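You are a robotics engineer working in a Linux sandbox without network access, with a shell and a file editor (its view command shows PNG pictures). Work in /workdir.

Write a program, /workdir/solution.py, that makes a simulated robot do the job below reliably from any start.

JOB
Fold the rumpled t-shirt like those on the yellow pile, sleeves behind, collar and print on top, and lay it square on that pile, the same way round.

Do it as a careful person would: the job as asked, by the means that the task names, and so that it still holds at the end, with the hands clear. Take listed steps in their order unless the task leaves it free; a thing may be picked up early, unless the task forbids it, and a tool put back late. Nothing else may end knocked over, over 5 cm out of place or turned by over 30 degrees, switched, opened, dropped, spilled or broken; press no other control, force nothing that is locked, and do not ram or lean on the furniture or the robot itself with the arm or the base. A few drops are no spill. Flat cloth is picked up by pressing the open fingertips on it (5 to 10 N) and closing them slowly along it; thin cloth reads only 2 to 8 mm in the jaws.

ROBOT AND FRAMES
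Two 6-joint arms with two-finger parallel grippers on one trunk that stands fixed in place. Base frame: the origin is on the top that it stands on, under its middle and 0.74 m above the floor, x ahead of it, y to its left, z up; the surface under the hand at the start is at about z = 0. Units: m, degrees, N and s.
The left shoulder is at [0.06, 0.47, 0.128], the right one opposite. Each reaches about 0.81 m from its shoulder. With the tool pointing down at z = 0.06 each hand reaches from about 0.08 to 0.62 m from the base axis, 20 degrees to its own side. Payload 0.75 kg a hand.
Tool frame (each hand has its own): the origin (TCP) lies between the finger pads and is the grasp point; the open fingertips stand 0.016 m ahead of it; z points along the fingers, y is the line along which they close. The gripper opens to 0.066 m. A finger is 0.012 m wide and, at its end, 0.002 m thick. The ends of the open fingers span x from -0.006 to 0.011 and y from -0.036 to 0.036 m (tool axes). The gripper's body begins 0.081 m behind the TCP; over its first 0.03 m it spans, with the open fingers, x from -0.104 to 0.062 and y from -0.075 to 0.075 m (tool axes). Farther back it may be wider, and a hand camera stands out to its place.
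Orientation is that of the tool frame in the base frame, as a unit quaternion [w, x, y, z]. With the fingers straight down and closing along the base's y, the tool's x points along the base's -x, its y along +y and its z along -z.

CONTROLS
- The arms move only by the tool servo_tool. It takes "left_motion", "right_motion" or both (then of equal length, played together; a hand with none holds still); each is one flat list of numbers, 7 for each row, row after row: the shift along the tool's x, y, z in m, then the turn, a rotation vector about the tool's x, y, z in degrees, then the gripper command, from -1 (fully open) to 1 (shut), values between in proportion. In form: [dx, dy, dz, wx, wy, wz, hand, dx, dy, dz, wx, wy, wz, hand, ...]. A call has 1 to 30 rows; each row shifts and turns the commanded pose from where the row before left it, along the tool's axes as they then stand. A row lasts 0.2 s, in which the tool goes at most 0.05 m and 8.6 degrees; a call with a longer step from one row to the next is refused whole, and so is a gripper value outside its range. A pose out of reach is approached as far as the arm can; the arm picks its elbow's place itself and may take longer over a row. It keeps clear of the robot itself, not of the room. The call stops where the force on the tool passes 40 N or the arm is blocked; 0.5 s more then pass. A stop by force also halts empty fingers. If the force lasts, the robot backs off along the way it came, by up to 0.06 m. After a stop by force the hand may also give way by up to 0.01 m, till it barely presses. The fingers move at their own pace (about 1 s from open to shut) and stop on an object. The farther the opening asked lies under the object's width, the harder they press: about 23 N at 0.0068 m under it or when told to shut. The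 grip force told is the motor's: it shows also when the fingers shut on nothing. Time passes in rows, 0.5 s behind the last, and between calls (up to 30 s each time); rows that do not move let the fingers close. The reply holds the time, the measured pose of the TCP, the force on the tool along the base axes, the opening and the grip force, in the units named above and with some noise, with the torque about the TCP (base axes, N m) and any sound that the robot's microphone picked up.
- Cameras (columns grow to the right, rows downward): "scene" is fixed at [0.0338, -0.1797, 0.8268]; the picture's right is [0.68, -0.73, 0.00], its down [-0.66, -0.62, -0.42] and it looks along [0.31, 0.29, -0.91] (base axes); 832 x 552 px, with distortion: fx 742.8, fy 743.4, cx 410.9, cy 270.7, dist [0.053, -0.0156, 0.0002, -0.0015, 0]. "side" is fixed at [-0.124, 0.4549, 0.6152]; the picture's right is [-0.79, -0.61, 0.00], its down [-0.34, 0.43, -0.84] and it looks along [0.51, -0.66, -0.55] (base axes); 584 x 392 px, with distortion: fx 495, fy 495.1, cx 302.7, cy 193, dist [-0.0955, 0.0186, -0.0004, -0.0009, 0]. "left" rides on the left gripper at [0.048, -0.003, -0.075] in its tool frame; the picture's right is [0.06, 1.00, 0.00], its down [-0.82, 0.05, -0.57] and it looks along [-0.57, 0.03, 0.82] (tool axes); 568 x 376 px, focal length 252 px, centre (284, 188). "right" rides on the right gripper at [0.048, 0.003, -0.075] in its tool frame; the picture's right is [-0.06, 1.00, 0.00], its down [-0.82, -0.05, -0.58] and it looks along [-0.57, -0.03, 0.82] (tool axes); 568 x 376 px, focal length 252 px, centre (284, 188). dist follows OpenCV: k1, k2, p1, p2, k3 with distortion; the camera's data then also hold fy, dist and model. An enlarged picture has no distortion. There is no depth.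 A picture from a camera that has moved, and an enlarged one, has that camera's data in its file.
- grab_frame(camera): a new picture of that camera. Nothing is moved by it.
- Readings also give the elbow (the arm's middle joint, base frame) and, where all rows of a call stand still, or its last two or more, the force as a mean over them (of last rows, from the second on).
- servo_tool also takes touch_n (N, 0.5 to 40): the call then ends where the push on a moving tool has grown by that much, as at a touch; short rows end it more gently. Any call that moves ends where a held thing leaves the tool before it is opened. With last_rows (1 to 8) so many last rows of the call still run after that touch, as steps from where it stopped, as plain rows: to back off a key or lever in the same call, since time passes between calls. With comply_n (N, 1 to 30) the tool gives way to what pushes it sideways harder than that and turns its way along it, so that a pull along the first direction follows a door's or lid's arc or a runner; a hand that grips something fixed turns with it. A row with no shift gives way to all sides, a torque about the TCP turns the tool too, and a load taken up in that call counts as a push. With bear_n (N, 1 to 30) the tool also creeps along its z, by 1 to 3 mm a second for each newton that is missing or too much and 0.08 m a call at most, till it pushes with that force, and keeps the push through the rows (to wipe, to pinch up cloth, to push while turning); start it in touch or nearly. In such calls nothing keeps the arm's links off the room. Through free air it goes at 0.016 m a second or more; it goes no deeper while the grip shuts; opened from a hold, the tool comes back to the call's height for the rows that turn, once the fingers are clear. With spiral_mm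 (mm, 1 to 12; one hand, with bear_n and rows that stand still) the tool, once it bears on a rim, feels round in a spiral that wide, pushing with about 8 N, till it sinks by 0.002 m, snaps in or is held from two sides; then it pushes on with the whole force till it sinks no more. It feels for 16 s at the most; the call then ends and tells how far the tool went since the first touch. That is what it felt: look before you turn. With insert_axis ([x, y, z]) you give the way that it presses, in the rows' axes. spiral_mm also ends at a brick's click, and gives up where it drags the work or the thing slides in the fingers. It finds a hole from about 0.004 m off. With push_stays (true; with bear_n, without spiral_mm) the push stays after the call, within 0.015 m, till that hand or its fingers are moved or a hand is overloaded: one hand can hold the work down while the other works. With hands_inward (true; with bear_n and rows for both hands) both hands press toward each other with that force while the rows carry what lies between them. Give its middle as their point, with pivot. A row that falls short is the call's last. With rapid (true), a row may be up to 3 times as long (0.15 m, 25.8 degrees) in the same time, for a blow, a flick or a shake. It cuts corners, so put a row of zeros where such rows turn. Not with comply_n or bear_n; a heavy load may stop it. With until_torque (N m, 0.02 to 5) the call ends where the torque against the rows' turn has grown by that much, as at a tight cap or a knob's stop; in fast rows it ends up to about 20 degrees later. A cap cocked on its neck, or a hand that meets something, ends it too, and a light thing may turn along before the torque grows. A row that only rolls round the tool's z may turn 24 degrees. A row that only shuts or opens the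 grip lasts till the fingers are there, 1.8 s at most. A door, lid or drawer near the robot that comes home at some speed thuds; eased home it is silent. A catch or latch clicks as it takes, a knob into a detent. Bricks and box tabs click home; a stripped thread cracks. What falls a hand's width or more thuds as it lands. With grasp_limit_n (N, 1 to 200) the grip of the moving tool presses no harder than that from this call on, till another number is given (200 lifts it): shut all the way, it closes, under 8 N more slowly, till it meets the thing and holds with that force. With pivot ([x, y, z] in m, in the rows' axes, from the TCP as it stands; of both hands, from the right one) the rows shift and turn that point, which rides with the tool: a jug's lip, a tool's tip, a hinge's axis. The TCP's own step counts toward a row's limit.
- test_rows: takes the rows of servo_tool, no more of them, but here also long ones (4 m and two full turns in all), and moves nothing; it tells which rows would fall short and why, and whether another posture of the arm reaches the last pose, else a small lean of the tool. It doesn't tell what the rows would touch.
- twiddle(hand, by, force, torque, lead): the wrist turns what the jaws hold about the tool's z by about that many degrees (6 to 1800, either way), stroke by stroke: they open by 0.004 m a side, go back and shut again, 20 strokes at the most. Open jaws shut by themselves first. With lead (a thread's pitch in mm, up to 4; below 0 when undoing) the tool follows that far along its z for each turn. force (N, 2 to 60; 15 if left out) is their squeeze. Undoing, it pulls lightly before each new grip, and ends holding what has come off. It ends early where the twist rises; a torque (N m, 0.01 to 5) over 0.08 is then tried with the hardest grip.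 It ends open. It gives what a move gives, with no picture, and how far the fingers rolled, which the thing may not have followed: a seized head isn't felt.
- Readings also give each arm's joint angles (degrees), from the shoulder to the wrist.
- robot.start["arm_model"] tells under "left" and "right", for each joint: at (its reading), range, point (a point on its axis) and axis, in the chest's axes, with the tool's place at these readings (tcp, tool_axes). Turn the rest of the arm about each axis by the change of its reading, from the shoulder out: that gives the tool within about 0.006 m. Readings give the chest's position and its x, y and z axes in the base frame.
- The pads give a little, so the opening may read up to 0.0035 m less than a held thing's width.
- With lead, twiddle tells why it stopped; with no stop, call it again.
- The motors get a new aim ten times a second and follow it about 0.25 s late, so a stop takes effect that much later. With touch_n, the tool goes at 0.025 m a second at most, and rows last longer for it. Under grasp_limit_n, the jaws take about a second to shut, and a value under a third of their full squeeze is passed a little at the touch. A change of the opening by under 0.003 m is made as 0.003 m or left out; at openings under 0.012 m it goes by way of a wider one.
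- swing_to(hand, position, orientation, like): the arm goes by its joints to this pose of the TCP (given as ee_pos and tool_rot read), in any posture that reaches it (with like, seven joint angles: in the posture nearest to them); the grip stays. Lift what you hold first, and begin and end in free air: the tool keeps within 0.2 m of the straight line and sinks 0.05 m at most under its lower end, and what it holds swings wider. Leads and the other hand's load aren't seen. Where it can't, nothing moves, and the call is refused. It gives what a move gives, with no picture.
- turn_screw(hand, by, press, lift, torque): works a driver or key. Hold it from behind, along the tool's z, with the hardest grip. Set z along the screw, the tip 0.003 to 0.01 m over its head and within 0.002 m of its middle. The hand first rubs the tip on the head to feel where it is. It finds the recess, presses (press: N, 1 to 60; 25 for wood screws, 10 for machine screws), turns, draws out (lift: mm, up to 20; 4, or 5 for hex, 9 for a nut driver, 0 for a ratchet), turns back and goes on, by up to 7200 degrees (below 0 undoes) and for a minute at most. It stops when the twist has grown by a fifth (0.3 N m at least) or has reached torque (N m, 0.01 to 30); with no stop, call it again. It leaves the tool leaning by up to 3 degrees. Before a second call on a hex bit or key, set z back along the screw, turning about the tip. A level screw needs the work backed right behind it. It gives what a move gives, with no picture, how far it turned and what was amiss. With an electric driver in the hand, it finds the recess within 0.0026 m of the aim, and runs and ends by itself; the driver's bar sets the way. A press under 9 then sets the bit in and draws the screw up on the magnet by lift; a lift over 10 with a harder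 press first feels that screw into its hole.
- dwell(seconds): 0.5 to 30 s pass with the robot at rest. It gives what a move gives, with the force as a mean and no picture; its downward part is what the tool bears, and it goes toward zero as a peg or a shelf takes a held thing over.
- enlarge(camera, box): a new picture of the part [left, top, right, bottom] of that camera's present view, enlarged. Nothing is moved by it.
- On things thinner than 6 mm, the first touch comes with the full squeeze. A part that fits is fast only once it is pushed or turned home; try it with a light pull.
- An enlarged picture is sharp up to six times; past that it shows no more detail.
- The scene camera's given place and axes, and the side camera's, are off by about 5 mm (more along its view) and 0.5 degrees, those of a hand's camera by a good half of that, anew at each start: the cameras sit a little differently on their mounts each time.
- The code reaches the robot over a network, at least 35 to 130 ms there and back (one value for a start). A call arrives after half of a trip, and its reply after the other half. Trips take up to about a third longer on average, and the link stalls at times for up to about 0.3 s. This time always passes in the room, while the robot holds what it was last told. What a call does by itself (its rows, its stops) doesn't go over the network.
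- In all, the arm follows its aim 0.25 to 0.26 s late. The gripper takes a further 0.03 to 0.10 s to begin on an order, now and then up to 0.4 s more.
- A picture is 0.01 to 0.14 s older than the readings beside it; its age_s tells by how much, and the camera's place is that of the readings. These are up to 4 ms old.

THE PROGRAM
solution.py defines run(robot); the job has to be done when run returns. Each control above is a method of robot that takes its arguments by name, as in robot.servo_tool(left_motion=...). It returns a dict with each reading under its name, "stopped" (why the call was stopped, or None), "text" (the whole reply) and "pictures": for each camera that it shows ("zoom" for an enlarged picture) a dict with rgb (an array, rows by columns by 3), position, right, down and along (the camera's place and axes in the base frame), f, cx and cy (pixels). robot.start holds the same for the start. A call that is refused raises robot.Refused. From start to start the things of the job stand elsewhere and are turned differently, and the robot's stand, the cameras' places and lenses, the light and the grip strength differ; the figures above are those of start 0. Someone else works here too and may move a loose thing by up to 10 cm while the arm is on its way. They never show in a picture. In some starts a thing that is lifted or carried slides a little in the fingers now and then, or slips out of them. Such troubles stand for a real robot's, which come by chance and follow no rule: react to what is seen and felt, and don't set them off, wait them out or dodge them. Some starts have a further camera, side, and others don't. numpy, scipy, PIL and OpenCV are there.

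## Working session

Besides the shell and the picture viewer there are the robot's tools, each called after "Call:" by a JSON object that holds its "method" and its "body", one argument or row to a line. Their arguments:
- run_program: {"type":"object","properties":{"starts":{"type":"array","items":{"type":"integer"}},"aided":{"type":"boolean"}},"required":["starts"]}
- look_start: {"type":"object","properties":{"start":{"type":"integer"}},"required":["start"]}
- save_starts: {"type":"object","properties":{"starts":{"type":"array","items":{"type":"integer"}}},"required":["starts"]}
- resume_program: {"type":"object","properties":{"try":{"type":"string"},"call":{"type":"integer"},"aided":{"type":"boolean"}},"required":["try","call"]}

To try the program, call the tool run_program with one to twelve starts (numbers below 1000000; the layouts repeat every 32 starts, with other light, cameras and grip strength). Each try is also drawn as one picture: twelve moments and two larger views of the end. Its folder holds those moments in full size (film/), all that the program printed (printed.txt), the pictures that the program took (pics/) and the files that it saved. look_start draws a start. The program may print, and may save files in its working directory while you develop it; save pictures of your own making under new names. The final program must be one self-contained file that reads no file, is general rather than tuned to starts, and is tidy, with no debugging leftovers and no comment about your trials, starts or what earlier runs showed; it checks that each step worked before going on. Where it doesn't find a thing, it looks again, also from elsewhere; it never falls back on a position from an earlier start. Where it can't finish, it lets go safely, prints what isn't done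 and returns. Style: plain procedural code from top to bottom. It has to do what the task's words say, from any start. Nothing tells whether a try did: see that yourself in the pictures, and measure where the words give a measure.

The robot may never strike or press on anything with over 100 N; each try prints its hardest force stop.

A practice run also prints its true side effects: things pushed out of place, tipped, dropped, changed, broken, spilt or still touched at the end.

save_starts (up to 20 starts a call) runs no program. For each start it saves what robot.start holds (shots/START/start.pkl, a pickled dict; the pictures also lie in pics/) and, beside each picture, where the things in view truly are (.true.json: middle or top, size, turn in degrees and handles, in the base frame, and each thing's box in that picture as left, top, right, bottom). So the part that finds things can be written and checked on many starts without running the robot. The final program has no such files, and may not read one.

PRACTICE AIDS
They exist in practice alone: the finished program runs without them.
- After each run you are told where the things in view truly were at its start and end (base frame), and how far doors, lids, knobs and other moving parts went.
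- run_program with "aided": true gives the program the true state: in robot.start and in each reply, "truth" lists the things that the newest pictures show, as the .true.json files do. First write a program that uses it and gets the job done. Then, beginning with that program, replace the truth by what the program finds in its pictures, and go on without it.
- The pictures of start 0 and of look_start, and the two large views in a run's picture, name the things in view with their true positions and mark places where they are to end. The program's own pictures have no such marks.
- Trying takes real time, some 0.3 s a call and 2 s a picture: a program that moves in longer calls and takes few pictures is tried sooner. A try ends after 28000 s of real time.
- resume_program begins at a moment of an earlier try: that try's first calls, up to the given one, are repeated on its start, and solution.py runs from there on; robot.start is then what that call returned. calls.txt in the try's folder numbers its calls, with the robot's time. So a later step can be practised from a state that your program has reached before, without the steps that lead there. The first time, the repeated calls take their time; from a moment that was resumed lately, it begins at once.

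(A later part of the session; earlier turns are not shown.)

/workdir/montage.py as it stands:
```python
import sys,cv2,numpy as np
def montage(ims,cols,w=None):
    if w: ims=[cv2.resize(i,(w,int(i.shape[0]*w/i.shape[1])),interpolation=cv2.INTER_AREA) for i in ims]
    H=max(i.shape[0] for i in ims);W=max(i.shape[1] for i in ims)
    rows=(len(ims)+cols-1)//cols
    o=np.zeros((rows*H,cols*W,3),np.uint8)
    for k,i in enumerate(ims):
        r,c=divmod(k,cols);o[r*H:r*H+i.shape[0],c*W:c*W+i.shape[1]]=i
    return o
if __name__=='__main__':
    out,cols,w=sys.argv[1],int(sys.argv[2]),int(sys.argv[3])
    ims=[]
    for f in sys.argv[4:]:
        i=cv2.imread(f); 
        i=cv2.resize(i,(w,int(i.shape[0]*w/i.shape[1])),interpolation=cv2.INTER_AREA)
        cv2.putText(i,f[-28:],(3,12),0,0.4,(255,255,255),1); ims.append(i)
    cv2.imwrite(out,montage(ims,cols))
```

View /workdir/v/a.png

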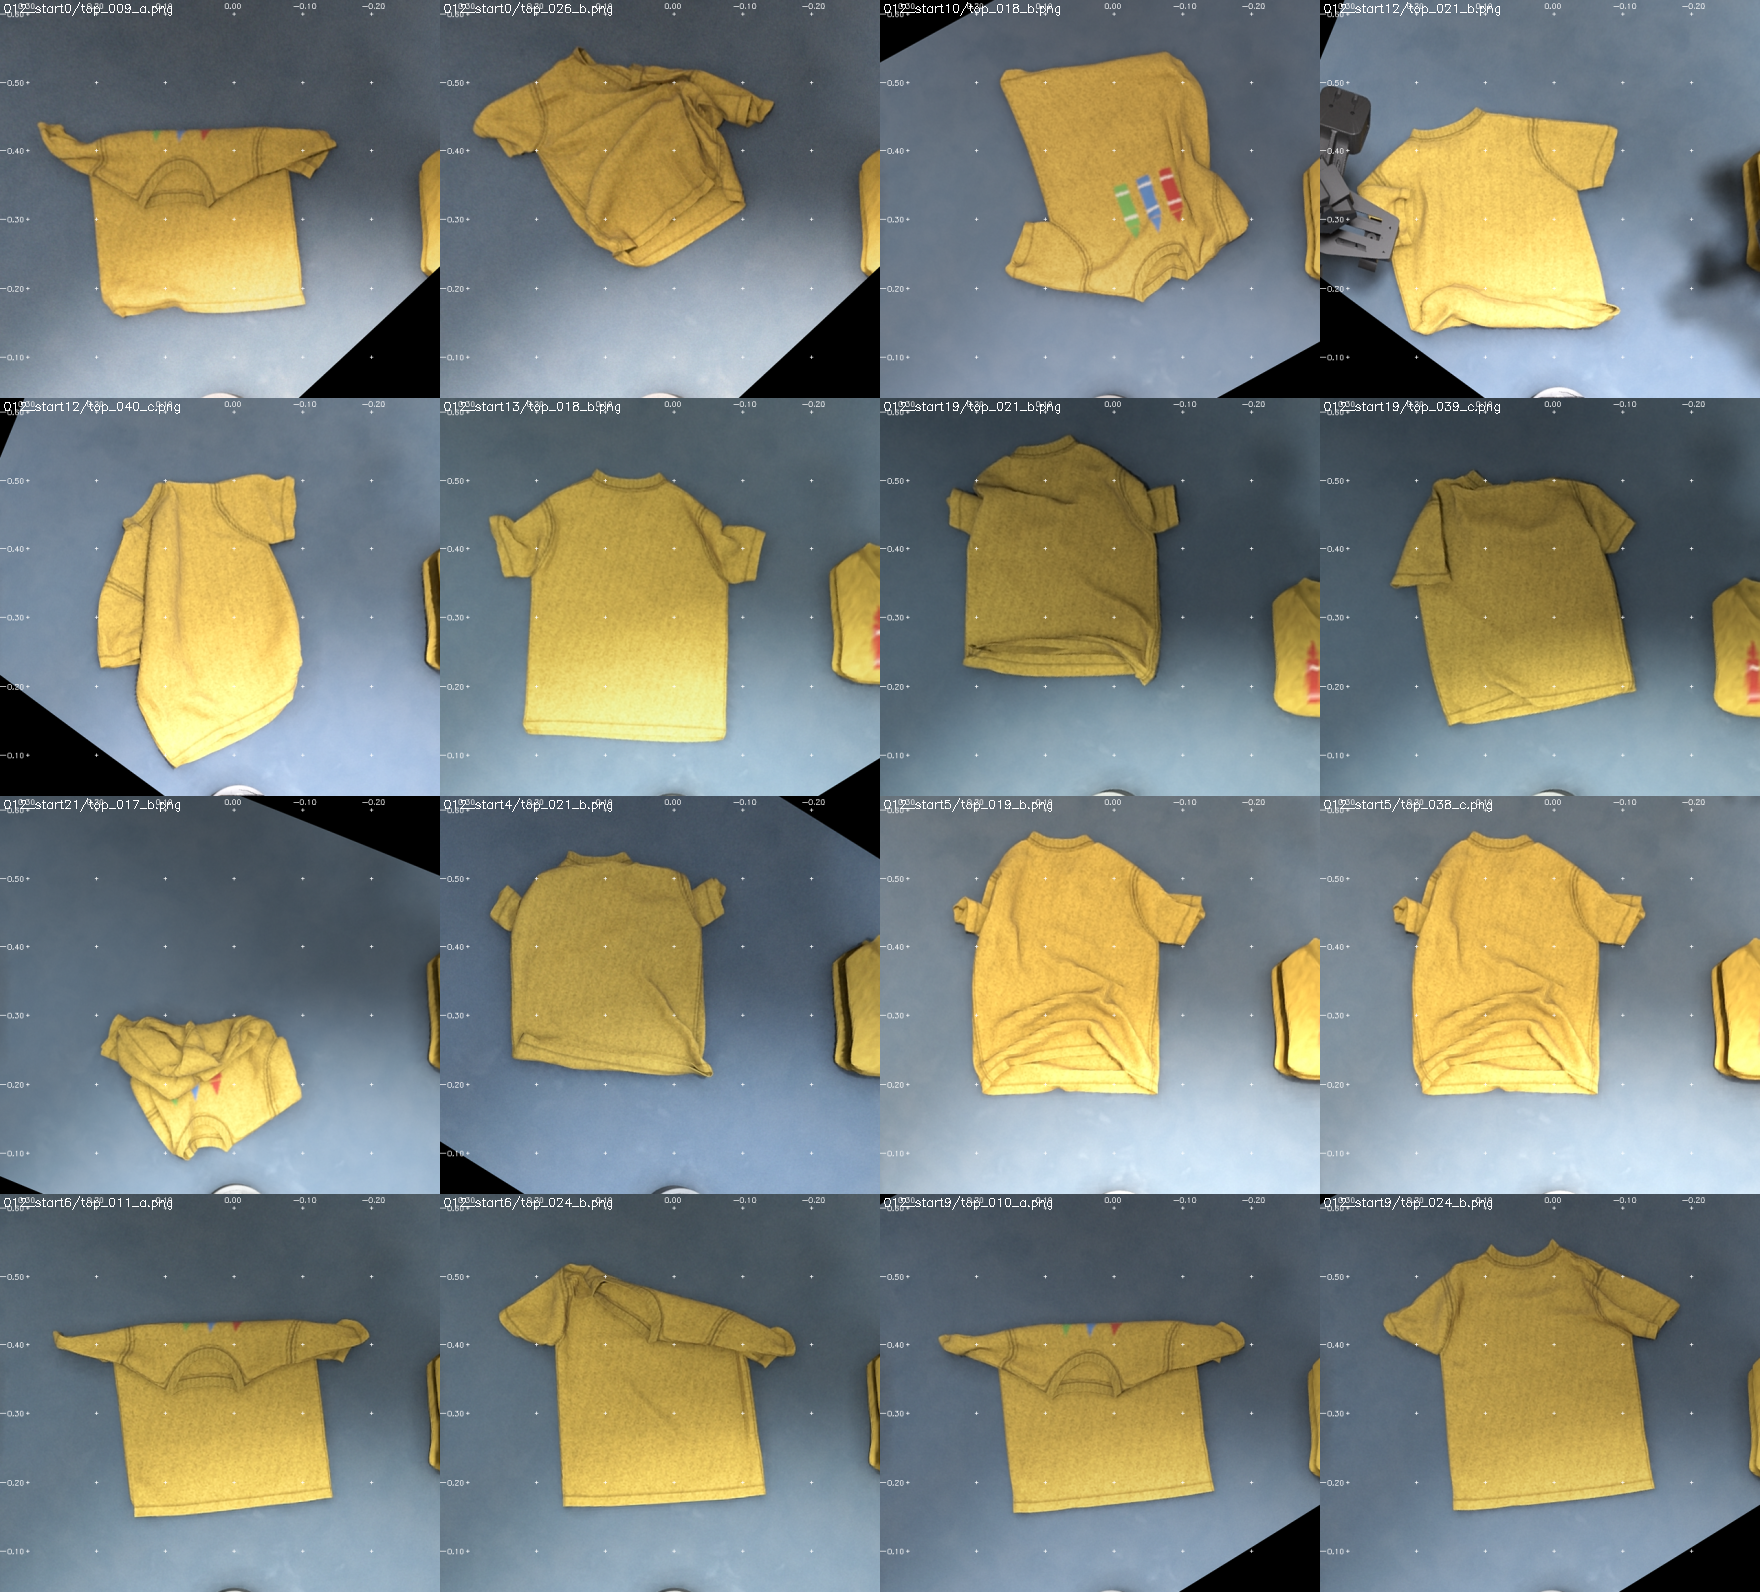

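```bash
cd /workdir; ls; cat dev.py; echo ------; cat common.py; echo ------; cat exp.py; echo -----; cat util.py; cat mk.sh tops.sh last.sh
```

```text
__pycache__
common.py
dev.py
exp.py
last.sh
mk.sh
montage.py
pics
runs
shots
solution.py
start0
tops.sh
util.py
v
import numpy as np, time, pickle, cv2
from scipy.spatial.transform import Rotation as Rot, Slerp
from util import *
H=('left','right')
def R_of(q): return Rot.from_quat([q[1],q[2],q[3],q[0]])
DOWN=Rot.from_matrix(np.diag([-1.,1,-1]))
def ori(yaw=0,lean=0,lean_dir=None):
    """fingers down, turned by yaw; the fingertips then swing by lean toward lean_dir (deg azimuth)"""
    R=Rot.from_euler('z',yaw,degrees=True)*DOWN
    if lean:
        a=np.radians(yaw if lean_dir is None else lean_dir)
        R=Rot.from_rotvec(np.radians(lean)*np.array([np.sin(a),-np.cos(a),0]))*R
    return R
SH={'left':np.array([.06,.47,.128]),'right':np.array([.06,-.47,.128])}
def wrist(h,p,R): return np.linalg.norm(np.array(p)-0.2*R.apply([0,0,1])-SH[h])
def az(v): return np.degrees(np.arctan2(v[1],v[0]))
def uv(a): return np.array([np.cos(np.radians(a)),np.sin(np.radians(a)),0])
def fit(h,p,yaw,flat=True,lim=0.575):
    """tool down with yaw (closing along yaw+90), leaned as little as the reach needs"""
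    rad=az(np.array(p)-SH[h])
    d=(yaw if np.cos(np.radians(rad-yaw))>0 else yaw+180) if flat else rad
    for l in range(0,46 if flat else 90):
        R=ori(yaw,l,d)
        if wrist(h,p,R)<=lim: return R
    if flat: log('cannot keep flat',h,p,yaw); return fit(h,p,yaw,False)
    log('OUT OF REACH',h,p); return ori(yaw,70,d)
def log(*a):
    with open('log.txt','a') as f: print(*a,file=f)
class B:
    def __init__(s,robot,grip=None):
        s.robot=robot;s.r=robot.start
        if 'left_ee_pos' not in s.r: s.r=robot.dwell(seconds=0.5)
        s.p={};s.R={};s.g={}
        for h in H:
            s.sync(h); s.g[h]=1 if s.r[h+'_grasp_force']>3 else 1-2*min(1,s.r[h+'_finger_gap']/0.0659)
        s.n=0
    def sync(s,h): s.p[h]=np.array(s.r[h+'_ee_pos']);s.R[h]=R_of(s.r[h+'_tool_rot'])
    def pos(s,h): return np.array(s.r[h+'_ee_pos'])
    def play(s,paths,**kw):
        n=max(len(v) for v in paths.values())
        for k in range(0,n,30):
            m={}
            for h,path in paths.items():
                rows=[]
                for i in range(k,min(n,k+30)):
                    p,R,g=path[min(i,len(path)-1)]
                    rows+=list(s.R[h].inv().apply(p-s.p[h]))+list(np.degrees((s.R[h].inv()*R).as_rotvec()))+[g]
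                    s.p[h],s.R[h],s.g[h]=np.array(p,float),R,g
                m[h+'_motion']=[float(v) for v in rows]
            s.r=s.robot.servo_tool(**m,**kw);s.n+=1
            first=s.r['text'].split('\n')[0]
            if not first.startswith('clock'): log('NOTE',s.r['text'].split('clock')[0][:300])
            if s.r['stopped']:
                print('STOPPED',s.r['stopped']);log('STOPPED',s.r['stopped'])
                for h in paths: s.sync(h)
                break
        return s.r
    def go(s,*steps,speed=0.04,turn=8,**kw):
        """steps: dicts hand -> (p,R,g), any of them None; optional 'v','n'"""
        cur={h:(s.p[h],s.R[h],s.g[h]) for h in H}
        used=[h for h in H if any(h in st for st in steps)]
        paths={h:[] for h in used}
        for st in steps:
            tg={}
            for h in used:
                t=list(st.get(h,()))+[None]*3
                tg[h]=tuple(cur[h][i] if t[i] is None else (np.array(t[i],float) if i==0 else t[i]) for i in range(3))
            v=st.get('v',speed)
            n=max([st.get('n',1)]+[int(np.ceil(max(np.linalg.norm(tg[h][0]-cur[h][0])/v,np.degrees((cur[h][1].inv()*tg[h][1]).magnitude())/turn)-1e-6)) for h in used])
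            for h in used:
                p0,R0,g0=cur[h];p1,R1,g1=tg[h];dr=(R0.inv()*R1).as_rotvec()
                for i in range(1,n+1):
                    paths[h].append((p0+(p1-p0)*i/n,R0*Rot.from_rotvec(dr*i/n),g0+(g1-g0)*i/n if st.get('ramp') else g1))
                cur[h]=tg[h]
        return s.play(paths,**kw)
    def rep(s,tag=''):
        r=s.r
        log(f"[{tag} #{s.n}] t={r['clock']}",*[f"{h[0]}: p={r[h+'_ee_pos']} err={np.round(s.pos(h)-s.p[h],4).tolist()} F={r[h+'_wrist_force']} gap={r[h+'_finger_gap']} gf={r[h+'_grasp_force']};" for h in H])
        t=s.truth()
        if t: log('    own',t['own_corners'],'neck',t['neck'],'open',t['lies_open'],'top',t['top_z'])
    def truth(s,name='yellow t-shirt'):
        t=[t for t in s.r.get('truth',[]) if t['name']==name]
        return max(t,key=lambda t:t['centre'][2]) if t else None
    def pic(s,cam='scene'):
        r=s.robot.grab_frame(camera=cam);s.n+=1
        if 'truth' in r: s.r['truth']=r['truth']
        return r['pictures'][cam]
    def zoom(s,cam,P,rad):
        c=s.robot.start['pictures'][cam] if cam in s.robot.start.get('pictures',{}) else s.pic(cam)
        uv=project(c,np.array(P)+rad*np.array([[1,0,0],[-1,0,0],[0,1,0],[0,-1,0],[.7,.7,0],[.7,-.7,0],[-.7,.7,0],[-.7,-.7,0]]))
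        lo=np.maximum(uv.min(0),0);hi=np.minimum(uv.max(0),c['rgb'].shape[1::-1])
        s.n+=1
        return s.robot.enlarge(camera=cam,box=[int(lo[0]),int(lo[1]),int(hi[0]),int(hi[1])])['pictures']['zoom']
    def park(s):
        s.go({'left':([.33,.42,.26],DOWN,-1),'right':([.33,-.42,.26],DOWN,-1)},speed=0.048)
    def press(s,hs,f=11):
        for k in range(4):
            st={}
            for h in hs:
                miss=f-s.r[h+'_wrist_force'][2]
                if abs(miss)>2: st[h]=(s.p[h]-[0,0,np.clip(miss/1000+(0.003 if miss>0 else 0),-.008,.012)],)
            if not st: break
            s.go(st)
    def pinch(s,tg,g0=-0.5,above=0.06,z0=0.014,pics=False,f=11):
        s.go({h:([*p[:2],above],R,g0) for h,(p,R) in tg.items()},speed=0.048)
        if pics:
            for h in tg: s.pic(h)
        s.go({h:([*(p[:2]-np.clip(s.pos(h)-s.p[h],-.01,.01)[:2]*.7),z0],) for h,(p,R) in tg.items()},speed=0.02); s.rep('low')
        s.press(tg,f); s.rep('pressed')
        if pics:
            for h in tg: s.pic(h)
        s.go({h:(None,None,1) for h in tg}); s.rep('shut')
        if pics:
            for h in tg: s.pic(h)
    def release(s,hs=H,g=-0.3,up=0.08,back=None):
        s.go({h:(None,None,g) for h in hs},{**{h:(s.p[h]+[0,0,up]+(back[h] if back else 0),) for h in hs},'v':0.03})
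    def look(s,tag='',z=True):
        s.park();c=s.last=s.pic();s.rep(tag)
        bx=(0.04,0.62,-0.3,0.34,0.001)
        save(f'top_{s.n:03d}_{tag}.png',grid(topview(c,*bx),*bx))
------
def two(x,yc,w,z,yaw=0,lean=0,lim=0.575):
    o={}
    for h,sg in (('left',1),('right',-1)):
        p=np.array([x,yc+sg*w,z]); o[h]=(p,reach(h,p,ori(yaw*sg,lean,0),lim))
    return o
def reach(h,p,R,lim=0.575):
    a=np.radians(az(np.array(p)-SH[h]))
    for l in range(90):
        Q=Rot.from_rotvec(np.radians(l)*np.array([np.sin(a),-np.cos(a),0]))*R
        if wrist(h,p,Q)<=lim: return Q
    log('OUT OF REACH',h,p); return R
def cuffs(b,yc=.04,down=False):
    t=b.truth(); b.rep()
    o=np.array(t['own_corners'])
    d=o[2]-o[3]; a=az(d)-90
    Rz=Rot.from_euler('z',a,degrees=True)
    pl=o[2]+Rz.apply([0,0.0,0]);pr=o[3]+Rz.apply([0.022,0.0,0])
    Rl=fit('left',[*pl[:2],.06],a);Rr=fit('right',[*pr[:2],.06],a+20)
    b.pinch({'left':(pl,Rl),'right':(pr,Rr)},above=0.08,z0=0.018)
    w=.215
    if down: b.go({h:([*b.p[h][:2],0.1],) for h in H},two(.25,yc,.15,.26),two(.2,yc,w,.32),two(.13,yc,w,.29),two(.15,yc,w,.24),two(.27,yc,w,.13),two(.38,yc,w,.06),two(.42,yc,w,.03),speed=0.04)
    else: b.go({h:([*b.p[h][:2],0.1],) for h in H},two(.36,yc,.15,.26),two(.46,yc,w,.33),two(.45,yc,w,.24),two(.32,yc,w,.13),two(.2,yc,w,.06),two(.17,yc,w,.03),speed=0.04)
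    b.rep('laid');b.release()
def arc(h,p0,p1,R0,R1,hgt,n=8,zend=0.03):
    out=[]
    for i in range(1,n+1):
        t=i/n; u=(1-np.cos(np.pi*t))/2
        p=np.array([*(p0[:2]+(p1[:2]-p0[:2])*u),0.02+(zend-0.02)*t+hgt*np.sin(np.pi*t)])
        out.append((p,reach(h,p,R0*Rot.from_rotvec((R0.inv()*R1).as_rotvec()*t))))
    return out
def arcs(b,spec,n=8,**kw):
    A={h:arc(h,b.p[h],np.array(p1),b.R[h],R1,hg,n,**kw) for h,(p1,R1,hg) in spec.items()}
    b.go(*[{h:A[h][i] for h in A} for i in range(n)])
def rel(b,hs,g=0.2,up=0.07):
    b.go({h:(None,None,g) for h in hs},{**{h:(b.p[h]-b.R[h].apply([0,0,.03]),) for h in hs},'v':0.02},{h:(b.p[h]-b.R[h].apply([0,0,.03])+[0,0,up-.03],) for h in hs})
def up(b,h,p,yaw,flat=True):
    p=np.array([*p[:2],0.]);return (p,fit(h,[*p[:2],.06],yaw,flat))
BX=(0.04,0.64,-0.30,0.38,0.002)
def px(p): return np.array([(BX[3]-p[1])/BX[4],(BX[1]-p[0])/BX[4]])
def xy(c,r): return np.array([BX[1]-r*BX[4],BX[3]-c*BX[4]])
def shirt_mask(b,z=0.003):
    from scipy import ndimage as ni
    im=topview(b.last,*BX,z).astype(float)
    R,G,Bl=im[...,0],im[...,1],im[...,2]
    m=ni.binary_fill_holes(ni.binary_opening((G-Bl>0.22*G)&(R>G*.95)&(G>.66*R)&(G>50)))
    l,n=ni.label(m); c=px(b.truth()['centre'])
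    d=ni.distance_transform_edt(l==0,return_indices=True)[1]
    k=l[d[0][int(c[1]),int(c[0])],d[1][int(c[1]),int(c[0])]]
    return l==k
def far_edge(m,y):
    c=int(px([0,y])[0]); return xy(c,np.nonzero(m[:,c])[0].min())[0]
def width(b): return np.linalg.norm(b.pos('left')-b.pos('right'))/2
------
IDX={(0.236,0.052):12,(0.321,0.117):13,(0.227,0.099):19,(0.276,0.049):5,(0.261,0.073):4,(0.337,0.16):2,(0.362,0.06):0,(0.313,0.099):6,(0.292,0.055):9,(0.257,0.069):10,(0.274,0.03):21,(0.293,0.101):11,(0.271,0.097):15}
def run(robot):
    b=B(robot); c=b.truth()['centre']; k=IDX[tuple(c[:2])]
    yc=max(.03,b.truth('folded yellow t-shirt')['centre'][1]+.38)
    if k in (0,6,9):
        cuffs(b,yc,True);b.look('a')
        n=np.array(b.truth()['neck'])
        w=.085
        f={0:11,6:4,9:8}[k]
        tg={h:up(b,h,n+[.012+.008,sg*w,0],90*sg) for h,sg in(('left',1),('right',-1))}
        b.pinch(tg,g0=0.1,z0=.022 if k==6 else .016,f=f,pics=True)
        w=width(b);x=b.p['left'][0]
        b.go(two(x+.01,n[1],w,.07,90),two(x+.08,n[1],w,.1,90),two(x+.14,n[1],w,.05,90),two(x+.15,n[1],w,.025,90),speed=.025);b.rep('laid')
        rel(b,H);b.look('b');return
    cuffs(b,yc)
    o=np.array(b.truth()['own_corners'])
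    yaw,ix,iy,g0,ln=(-45,0.003,0.003,-0.2,30) if k in(12,13,10,21) else (90,-0.002,0.008,-0.2,30)
    pl=o[1]+[-ix,-iy,0];pr=o[0]+[-ix,iy,0]
    b.pinch({'left':(pl,reach('left',[*pl[:2],.06],ori(yaw))),'right':(pr,reach('right',[*pr[:2],.06],ori(-yaw)))},g0=g0)
    w=width(b)
    if k in (10,21):
        b.go({h:([*b.p[h][:2],0.07],) for h in H},two(.3,yc,w,.3,yaw),two(.16,yc,w,.45,yaw),two(.10,yc,w,.43,yaw),speed=0.04)
        b.go(two(.17,yc,w,.34,yaw),two(.33,yc,w,.16,yaw),two(.45,yc,w,.05,yaw),two(.51,yc,w,.025,yaw),speed=0.04)
        rel(b,H);b.look('b');return
    b.go({h:([*b.p[h][:2],0.07],) for h in H},two(.42,yc,w,.28,yaw),two(.48,yc,w,.44,yaw),two(.56,yc,w,.43,yaw),two(.50,yc,w,.35,yaw),two(.31,yc,w,.16,yaw,ln/2),two(.19,yc,w,.05,yaw,ln),two(.14,yc,w,.025,yaw,ln),speed=0.04)
    b.rep('laid');rel(b,H);b.look('b')
    if k in (12,19,5):
        m=shirt_mask(b);o=np.array(b.truth()['own_corners']);y=o[:2,1].mean()
        w={12:.09,19:.105,5:.12}[k]
        tg={h:up(b,h,[far_edge(m,y+sg*w)-.002,y+sg*w],90*sg) for h,sg in(('left',1),('right',-1))}
        b.pinch(tg,g0=-0.1,pics=True);w=width(b)
        b.go({h:([*b.p[h][:2],0.07],) for h in H},two(.3,yc,w,.3,90),two(.16,yc,w,.42,90),two(.10,yc,w,.40,90),speed=0.04);b.pic('side')
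        b.go(two(.16,yc,w,.32,90),two(.31,yc,w,.16,90),two(.43,yc,w,.05,90),two(.49,yc,w,.025,90),speed=0.04)
        rel(b,H);b.look('c')
-----
import numpy as np, cv2, pickle, json, glob
from montage import montage
def project(cam,P):
    P=np.asarray(P,float); d=P-np.array(cam['position'])
    x=d@np.array(cam['right']);y=d@np.array(cam['down']);z=d@np.array(cam['along'])
    x=x/z;y=y/z
    if cam.get('dist') is not None:
        k1,k2,p1,p2,k3=cam['dist'];r2=x*x+y*y;k=1+k1*r2+k2*r2*r2+k3*r2**3
        x,y=x*k+2*p1*x*y+p2*(r2+2*x*x),y*k+p1*(r2+2*y*y)+2*p2*x*y
    return np.stack([cam['cx']+cam['f']*x,cam['cy']+cam.get('fy',cam['f'])*y],-1)
def topview(cam,x0,x1,y0,y1,res,z=0):
    xs=np.arange(x1,x0,-res);ys=np.arange(y1,y0,-res)
    X,Y=np.meshgrid(xs,ys,indexing='ij')
    uv=project(cam,np.stack([X,Y,np.full_like(X,z)],-1)).astype(np.float32)
    return cv2.remap(cam['rgb'],uv[...,0],uv[...,1],cv2.INTER_CUBIC)
def grid(im,x0,x1,y0,y1,res,step=0.1):
    im=im.copy()
    for x in np.arange(np.ceil(x0/step)*step,x1,step):
        r=int((x1-x)/res);cv2.line(im,(0,r),(8,r),(255,255,255),1);cv2.putText(im,f'{x:.2f}',(10,r+4),0,0.35,(255,255,255),1)
        for y in np.arange(np.ceil(y0/step)*step,y1,step):
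            c=int((y1-y)/res);cv2.drawMarker(im,(c,r),(255,255,255),cv2.MARKER_CROSS,5,1)
    for y in np.arange(np.ceil(y0/step)*step,y1,step):
        c=int((y1-y)/res);cv2.putText(im,f'{y:.2f}',(c-14,12),0,0.35,(255,255,255),1)
    return im
def save(f,rgb): cv2.imwrite(f,rgb[...,::-1])
def loadpic(png):
    c=json.load(open(png[:-4]+'.json')); c['rgb']=cv2.imread(png)[...,::-1].copy(); return c
#!/bin/bash
cd /workdir
( grep -v '^from montage' util.py; grep -v '^from util' dev.py; cat common.py ${1:-exp.py} ) > solution.py
python3 -m py_compile solution.py; date
#!/bin/bash
cd /workdir/runs; n=${1:-$(ls | tail -1 | cut -c1-3)}
python3 ../montage.py ../v/a.png ${2:-4} ${3:-480} ${n}_*/${4:-top_*}.png
#!/bin/bash
# montage of the pictures taken in a run: last.sh [cols] [width] [glob] [run]
cd /workdir; d=${4:-$(ls -d runs/* | tail -1)}; cd $d/pics
python3 /workdir/montage.py /workdir/v/a.png ${1:-3} ${2:-600} $(ls ${3:-*}.png | grep -v '^000_')
```

```bash
cd /workdir; ls runs | tail -30; ls runs/012_start9 runs/012_start9/pics; cat runs/012_start9/calls.txt | cut -c1-200
```

```text
005_start12
006_start12
007_start12
008_start12
008_start13
008_start19
008_start2
009_start12
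009_start13
009_start19
009_start2
009_start4
009_start5
010_start12
010_start13
010_start19
010_start2
010_start4
010_start5
011_start4
012_start0
012_start10
012_start12
012_start13
012_start19
012_start21
012_start4
012_start5
012_start6
012_start9
runs/012_start9:
calls.txt
film
film.png
log.txt
pics
printed.txt
solution.py
top_010_a.png
top_024_b.png

runs/012_start9/pics:
000_left.json
000_left.png
000_right.json
000_right.png
000_scene.json
000_scene.png
000_side.json
000_side.png
012_scene.json
012_scene.png
014_left.json
014_left.png
015_right.json
015_right.png
019_left.json
019_left.png
020_right.json
020_right.png
023_left.json
023_left.png
024_right.json
024_right.png
029_scene.json
029_scene.png
1 1.6 s servo_tool
2 3.0 s servo_tool
3 3.9 s servo_tool
4 4.7 s servo_tool
5 5.5 s servo_tool
6 7.0 s servo_tool
7 12.8 s servo_tool
8 14.8 s servo_tool
9 16.8 s servo_tool
10 17.0 s grab_frame
11 20.1 s servo_tool
12 20.2 s grab_frame
13 20.3 s grab_frame
14 21.6 s servo_tool
15 22.4 s servo_tool
16 22.5 s grab_frame
17 22.6 s grab_frame
18 28.2 s servo_tool
19 28.4 s grab_frame
20 28.5 s grab_frame
21 31.7 s servo_tool
22 33.7 s servo_tool
23 36.8 s servo_tool
24 36.9 s grab_frame
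```

View /workdir/runs/012_start9/film.png

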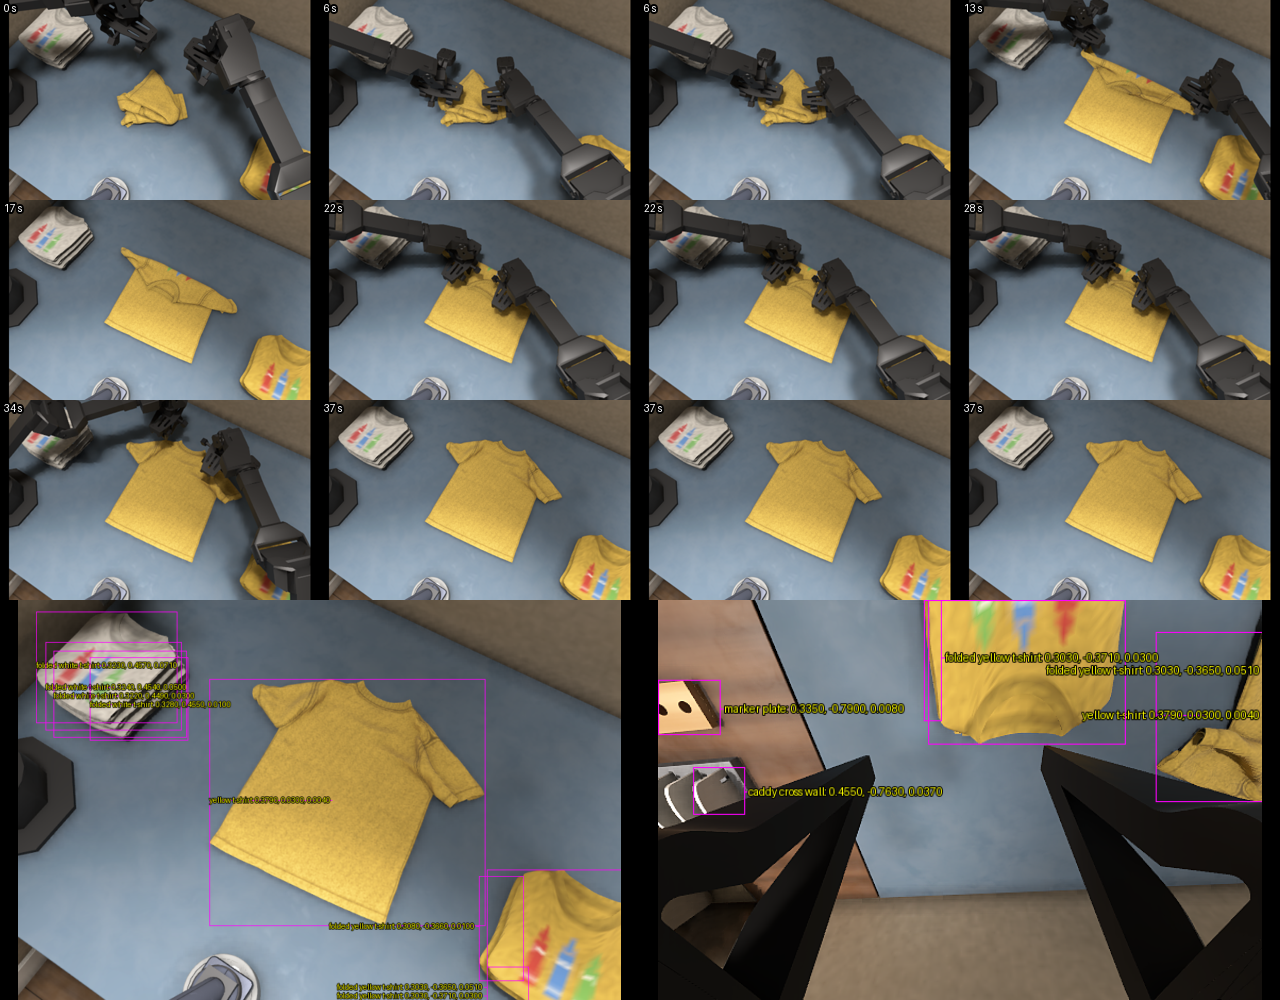

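View /workdir/runs/012_start9/top_024_b.png

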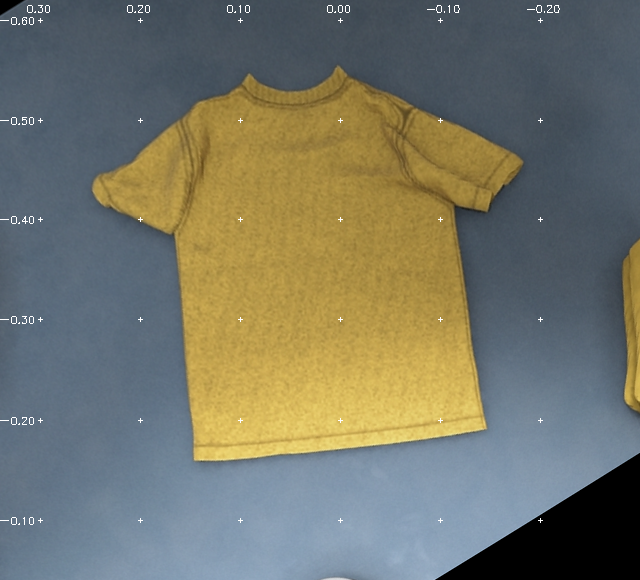

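View /workdir/start0/pics/000_scene.png

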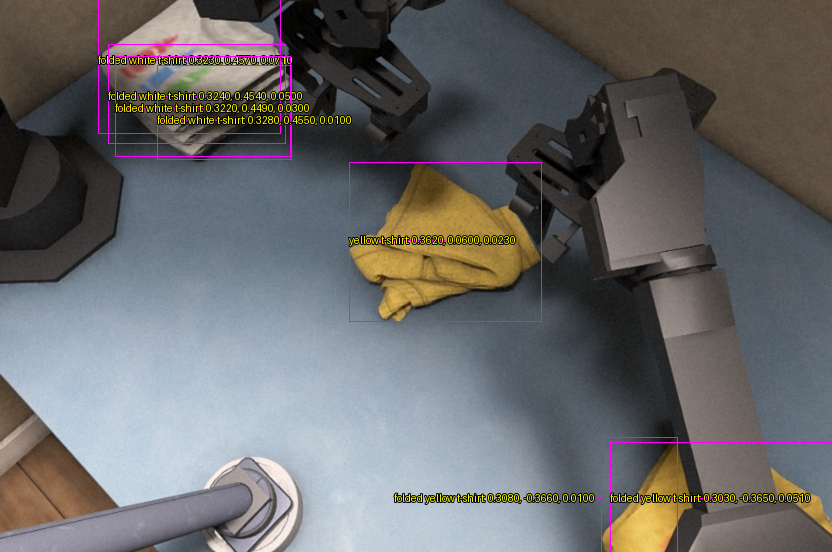

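```bash
cd /workdir; sed -n '/^def run/,$p' runs/011_start4/solution.py; cut -c1-330 runs/011_start4/log.txt; ./tops.sh 011 3 520; python3 - <<'E'
import pickle
s=pickle.load(open('shots/0/start.pkl','rb'))
for h in ('left','right'):
    m=s['arm_model'][h]
    print(h,{k:v for k,v in m.items() if k!='joints'})
    for j in m.get('joints',[]): print('  ',j)
E
```

```text
def run(robot):
    T=time.time()
    V=int(round(robot.start.get('clock',0)*10))%2 if 'clock' in robot.start else 0
    print(robot.start.keys(), 'zoom' in robot.start.get('pictures',{}))
    b=B(robot); b.rep()
    yc=0.03
    # left side, two hands
    b.pinch({'left':up(b,'left',[.35,.215],-30),'right':up(b,'right',[.128,.172],-90)},g0=-0.2,above=.07)
    arcs(b,{'left':([.355,yc+.174-.215+yc+.005,0],ori(-30),0.07),'right':([.13,2*yc+.174-.172+.005,0],ori(-90,30,90),0.04)})
    b.rep('folded');b.pic('side');rel(b,H);b.look('l')
    b.pinch({'right':up(b,'right',[.345,-.175],30),'left':up(b,'left',[.13,-.105],90)},g0=-0.2,above=.07)
    arcs(b,{'right':([.35,2*yc-.174+.175-.005,0],ori(30),0.07),'left':([.13,2*yc-.174+.105-.005,0],ori(90,30,-90),0.04)})
    b.rep('folded');b.pic('side');rel(b,H);b.look('r')
    print('real',T,time.time()-T)
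[ #0] t=44.1 l: p=[0.3267, 0.4211, 0.2593] err=[0.0, 0.0, 0.0] F=[-9.9, 0.6, -9.6] gap=0.066 gf=0.0; r: p=[0.3278, -0.4235, 0.2583] err=[0.0, 0.0, 0.0] F=[-9.7, 0.5, -8.8] gap=0.0658 gf=0.0;
    own [[0.154, -0.104, 0.02], [0.147, 0.167, 0.012], [0.373, 0.229, 0.014], [0.375, -0.189, 0.009]] neck [0.464, 0.026, 0.002] open 0.85 top 0.033
[low #2] t=48.8 l: p=[0.3542, 0.2109, 0.0207] err=[0.0039, -0.001, 0.0067] F=[1.8, -0.8, 5.7] gap=0.04 gf=0.0; r: p=[0.1295, 0.1739, 0.0175] err=[0.0015, 0.0003, 0.0035] F=[0.8, 4.9, 4.6] gap=0.0398 gf=0.1;
    own [[0.154, -0.104, 0.021], [0.148, 0.168, 0.012], [0.374, 0.23, 0.001], [0.375, -0.189, 0.009]] neck [0.464, 0.026, 0.002] open 0.85 top 0.03
[pressed #6] t=52.0 l: p=[0.355, 0.2098, 0.0186] err=[0.0046, -0.0021, 0.0056] F=[2.6, -1.5, 7.0] gap=0.0398 gf=0.1; r: p=[0.1297, 0.1752, 0.0161] err=[0.0017, 0.0016, 0.0123] F=[0.8, 5.1, 15.7] gap=0.0393 gf=0.1;
    own [[0.154, -0.104, 0.02], [0.148, 0.168, 0.012], [0.375, 0.229, 0.001], [0.375, -0.189, 0.009]] neck [0.464, 0.026, 0.002] open 0.85 top 0.03
[shut #7] t=54.0 l: p=[0.3524, 0.2097, 0.0187] err=[0.002, -0.0022, 0.0057] F=[-1.0, -0.2, 4.9] gap=0.0039 gf=22.0; r: p=[0.138, 0.1758, 0.0161] err=[0.01, 0.0022, 0.0123] F=[1.8, -5.7, 11.0] gap=0.0018 gf=22.0;
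    own [[0.15, -0.103, 0.021], [0.145, 0.163, 0.014], [0.36, 0.214, 0.001], [0.375, -0.189, 0.009]] neck [0.463, 0.027, 0.002] open 0.85 top 0.029
[folded #8] t=56.2 l: p=[0.3534, 0.0283, 0.0321] err=[-0.0016, 0.0043, 0.0021] F=[-11.5, 18.1, 0.7] gap=0.0039 gf=22.2; r: p=[0.1293, 0.0675, 0.0208] err=[-0.0007, 0.0005, -0.0092] F=[1.5, 16.5, -0.3] gap=0.0018 gf=21.7;
    own [[0.149, -0.108, 0.021], [0.137, 0.055, 0.018], [0.361, 0.032, 0.012], [0.375, -0.189, 0.009]] neck [0.462, 0.027, 0.002] open 0.61 top 0.044
[l #12] t=66.4 l: p=[0.3326, 0.4197, 0.2532] err=[0.0026, -0.0003, -0.0068] F=[1.7, -1.1, -7.6] gap=0.0658 gf=0.1; r: p=[0.3301, -0.4176, 0.2558] err=[0.0001, 0.0024, -0.0042] F=[1.3, 0.3, -7.0] gap=0.0658 gf=0.0;
    own [[0.149, -0.115, 0.022], [0.148, 0.038, 0.046], [0.363, 0.034, 0.017], [0.375, -0.189, 0.009]] neck [0.462, 0.027, 0.002] open 0.6 top 0.05
[low #14] t=71.3 l: p=[0.1314, -0.1065, 0.019] err=[0.0022, 0.0, 0.005] F=[2.0, -11.1, 9.8] gap=0.0398 gf=0.1; r: p=[0.348, -0.1714, 0.0204] err=[0.0018, 0.0006, 0.0064] F=[1.9, 0.8, 5.4] gap=0.0398 gf=0.0;
    own [[0.149, -0.116, 0.023], [0.148, 0.037, 0.046], [0.363, 0.034, 0.017], [0.375, -0.19, 0.007]] neck [0.462, 0.027, 0.002] open 0.6 top 0.05
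[pressed #16] t=73.0 l: p=[0.1314, -0.1066, 0.0188] err=[0.0022, -0.0001, 0.0048] F=[0.8, -9.5, 11.7] gap=0.0398 gf=0.0; r: p=[0.349, -0.1701, 0.0176] err=[0.0028, 0.0019, 0.0066] F=[2.1, -0.5, 9.7] gap=0.0398 gf=0.1;
    own [[0.149, -0.116, 0.023], [0.148, 0.037, 0.046], [0.363, 0.034, 0.018], [0.377, -0.189, 0.005]] neck [0.462, 0.027, 0.002] open 0.6 top 0.05
[shut #17] t=78.6 l: p=[0.1369, -0.1062, 0.0191] err=[0.0077, 0.0003, 0.0051] F=[1.7, 0.5, 9.1] gap=0.0029 gf=22.2; r: p=[0.3484, -0.1702, 0.0176] err=[0.0022, 0.0018, 0.0066] F=[4.4, 0.3, 10.4] gap=0.0042 gf=7.3;
    own [[0.138, -0.118, 0.024], [0.147, 0.038, 0.046], [0.358, 0.022, 0.018], [0.368, -0.182, 0.003]] neck [0.456, 0.013, 0.002] open 0.59 top 0.05
[folded #18] t=81.6 l: p=[0.1311, -0.0146, 0.0254] err=[0.0011, -0.0006, -0.0046] F=[2.0, -15.2, 1.2] gap=0.0029 gf=22.4; r: p=[0.3501, 0.0535, 0.0304] err=[0.0001, -0.0025, 0.0004] F=[-11.9, -21.5, 0.6] gap=0.0039 gf=6.6;
    own [[0.13, -0.023, 0.034], [0.145, 0.049, 0.046], [0.357, 0.029, 0.008], [0.364, 0.042, 0.024]] neck [0.454, 0.009, 0.002] open 0.36 top 0.051
[r #22] t=87.4 l: p=[0.3282, 0.4149, 0.26] err=[-0.0018, -0.0051, 0.0] F=[-7.1, 1.3, -8.4] gap=0.0658 gf=0.1; r: p=[0.3327, -0.4166, 0.2554] err=[0.0027, 0.0034, -0.0046] F=[1.8, 0.9, -7.8] gap=0.066 gf=0.0;
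    own [[0.128, 0.001, 0.065], [0.153, 0.06, 0.046], [0.358, 0.019, 0.01], [0.361, 0.056, 0.039]] neck [0.454, -0.005, 0.002] open 0.36 top 0.065
left {'at': [50.69, 10.39, 0.0, 76.58, 0.01, 93.73, 50.61], 'range': [[-175.0, 175.0], [-104.0, 70.0], [0.0, 0.0], [2.0, 178.0], [-175.0, 175.0], [-105.0, 126.0], [-175.0, 175.0]], 'point': [[0.06, 0.47, -0.048], [0.06, 0.47, 0.0], [0.06, 0.47, 0.0], [0.1314, 0.3828, 0.2844], [0.2579, 0.2283, 0.2949], [0.3212, 0.151, 0.3002], [0.3204, 0.152, 0.1955]], 'axis': [[0.0, 0.0, -1.0], [0.7737, 0.6335, 0.0], [0.0, 0.0, 0.0], [0.7737, 0.6335, 0.0], [-0.6327, 0.7726, -0.0528], [0.7737, 0.6335, -0.0003], [0.008, -0.0094, 0.9999]], 'slides': [False, False, False, False, False, False, False], 'tcp': [0.3197, 0.1529, 0.1005], 'tool_axes': [[-1.0, 0.0005, 0.0072], [0.0006, 1.0, 0.0094], [-0.0072, 0.0094, -0.9999]]}
right {'at': [52.91, 23.98, 0.0, 51.57, 0.02, 105.28, 52.85], 'range': [[-175.0, 175.0], [-104.0, 70.0], [0.0, 0.0], [2.0, 178.0], [-175.0, 175.0], [-105.0, 126.0], [-175.0, 175.0]], 'point': [[0.06, -0.47, -0.048], [0.06, -0.47, 0.0], [0.06, -0.47, 0.0], [0.1663, -0.3293, 0.2499], [0.2832, -0.1749, 0.2998], [0.3416, -0.0976, 0.3248], [0.3406, -0.0988, 0.2201]], 'axis': [[0.0, 0.0, 1.0], [-0.7977, 0.6031, 0.0], [0.0, 0.0, 0.0], [-0.7977, 0.6031, 0.0], [0.584, 0.7724, 0.2495], [-0.7977, 0.603, 0.0004], [-0.0091, -0.0114, -0.9999]], 'slides': [False, False, False, False, False, False, False], 'tcp': [0.3398, -0.0999, 0.1251], 'tool_axes': [[-1.0, -0.0003, 0.0083], [-0.0004, 0.9999, -0.0114], [-0.0083, -0.0114, -0.9999]]}
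```

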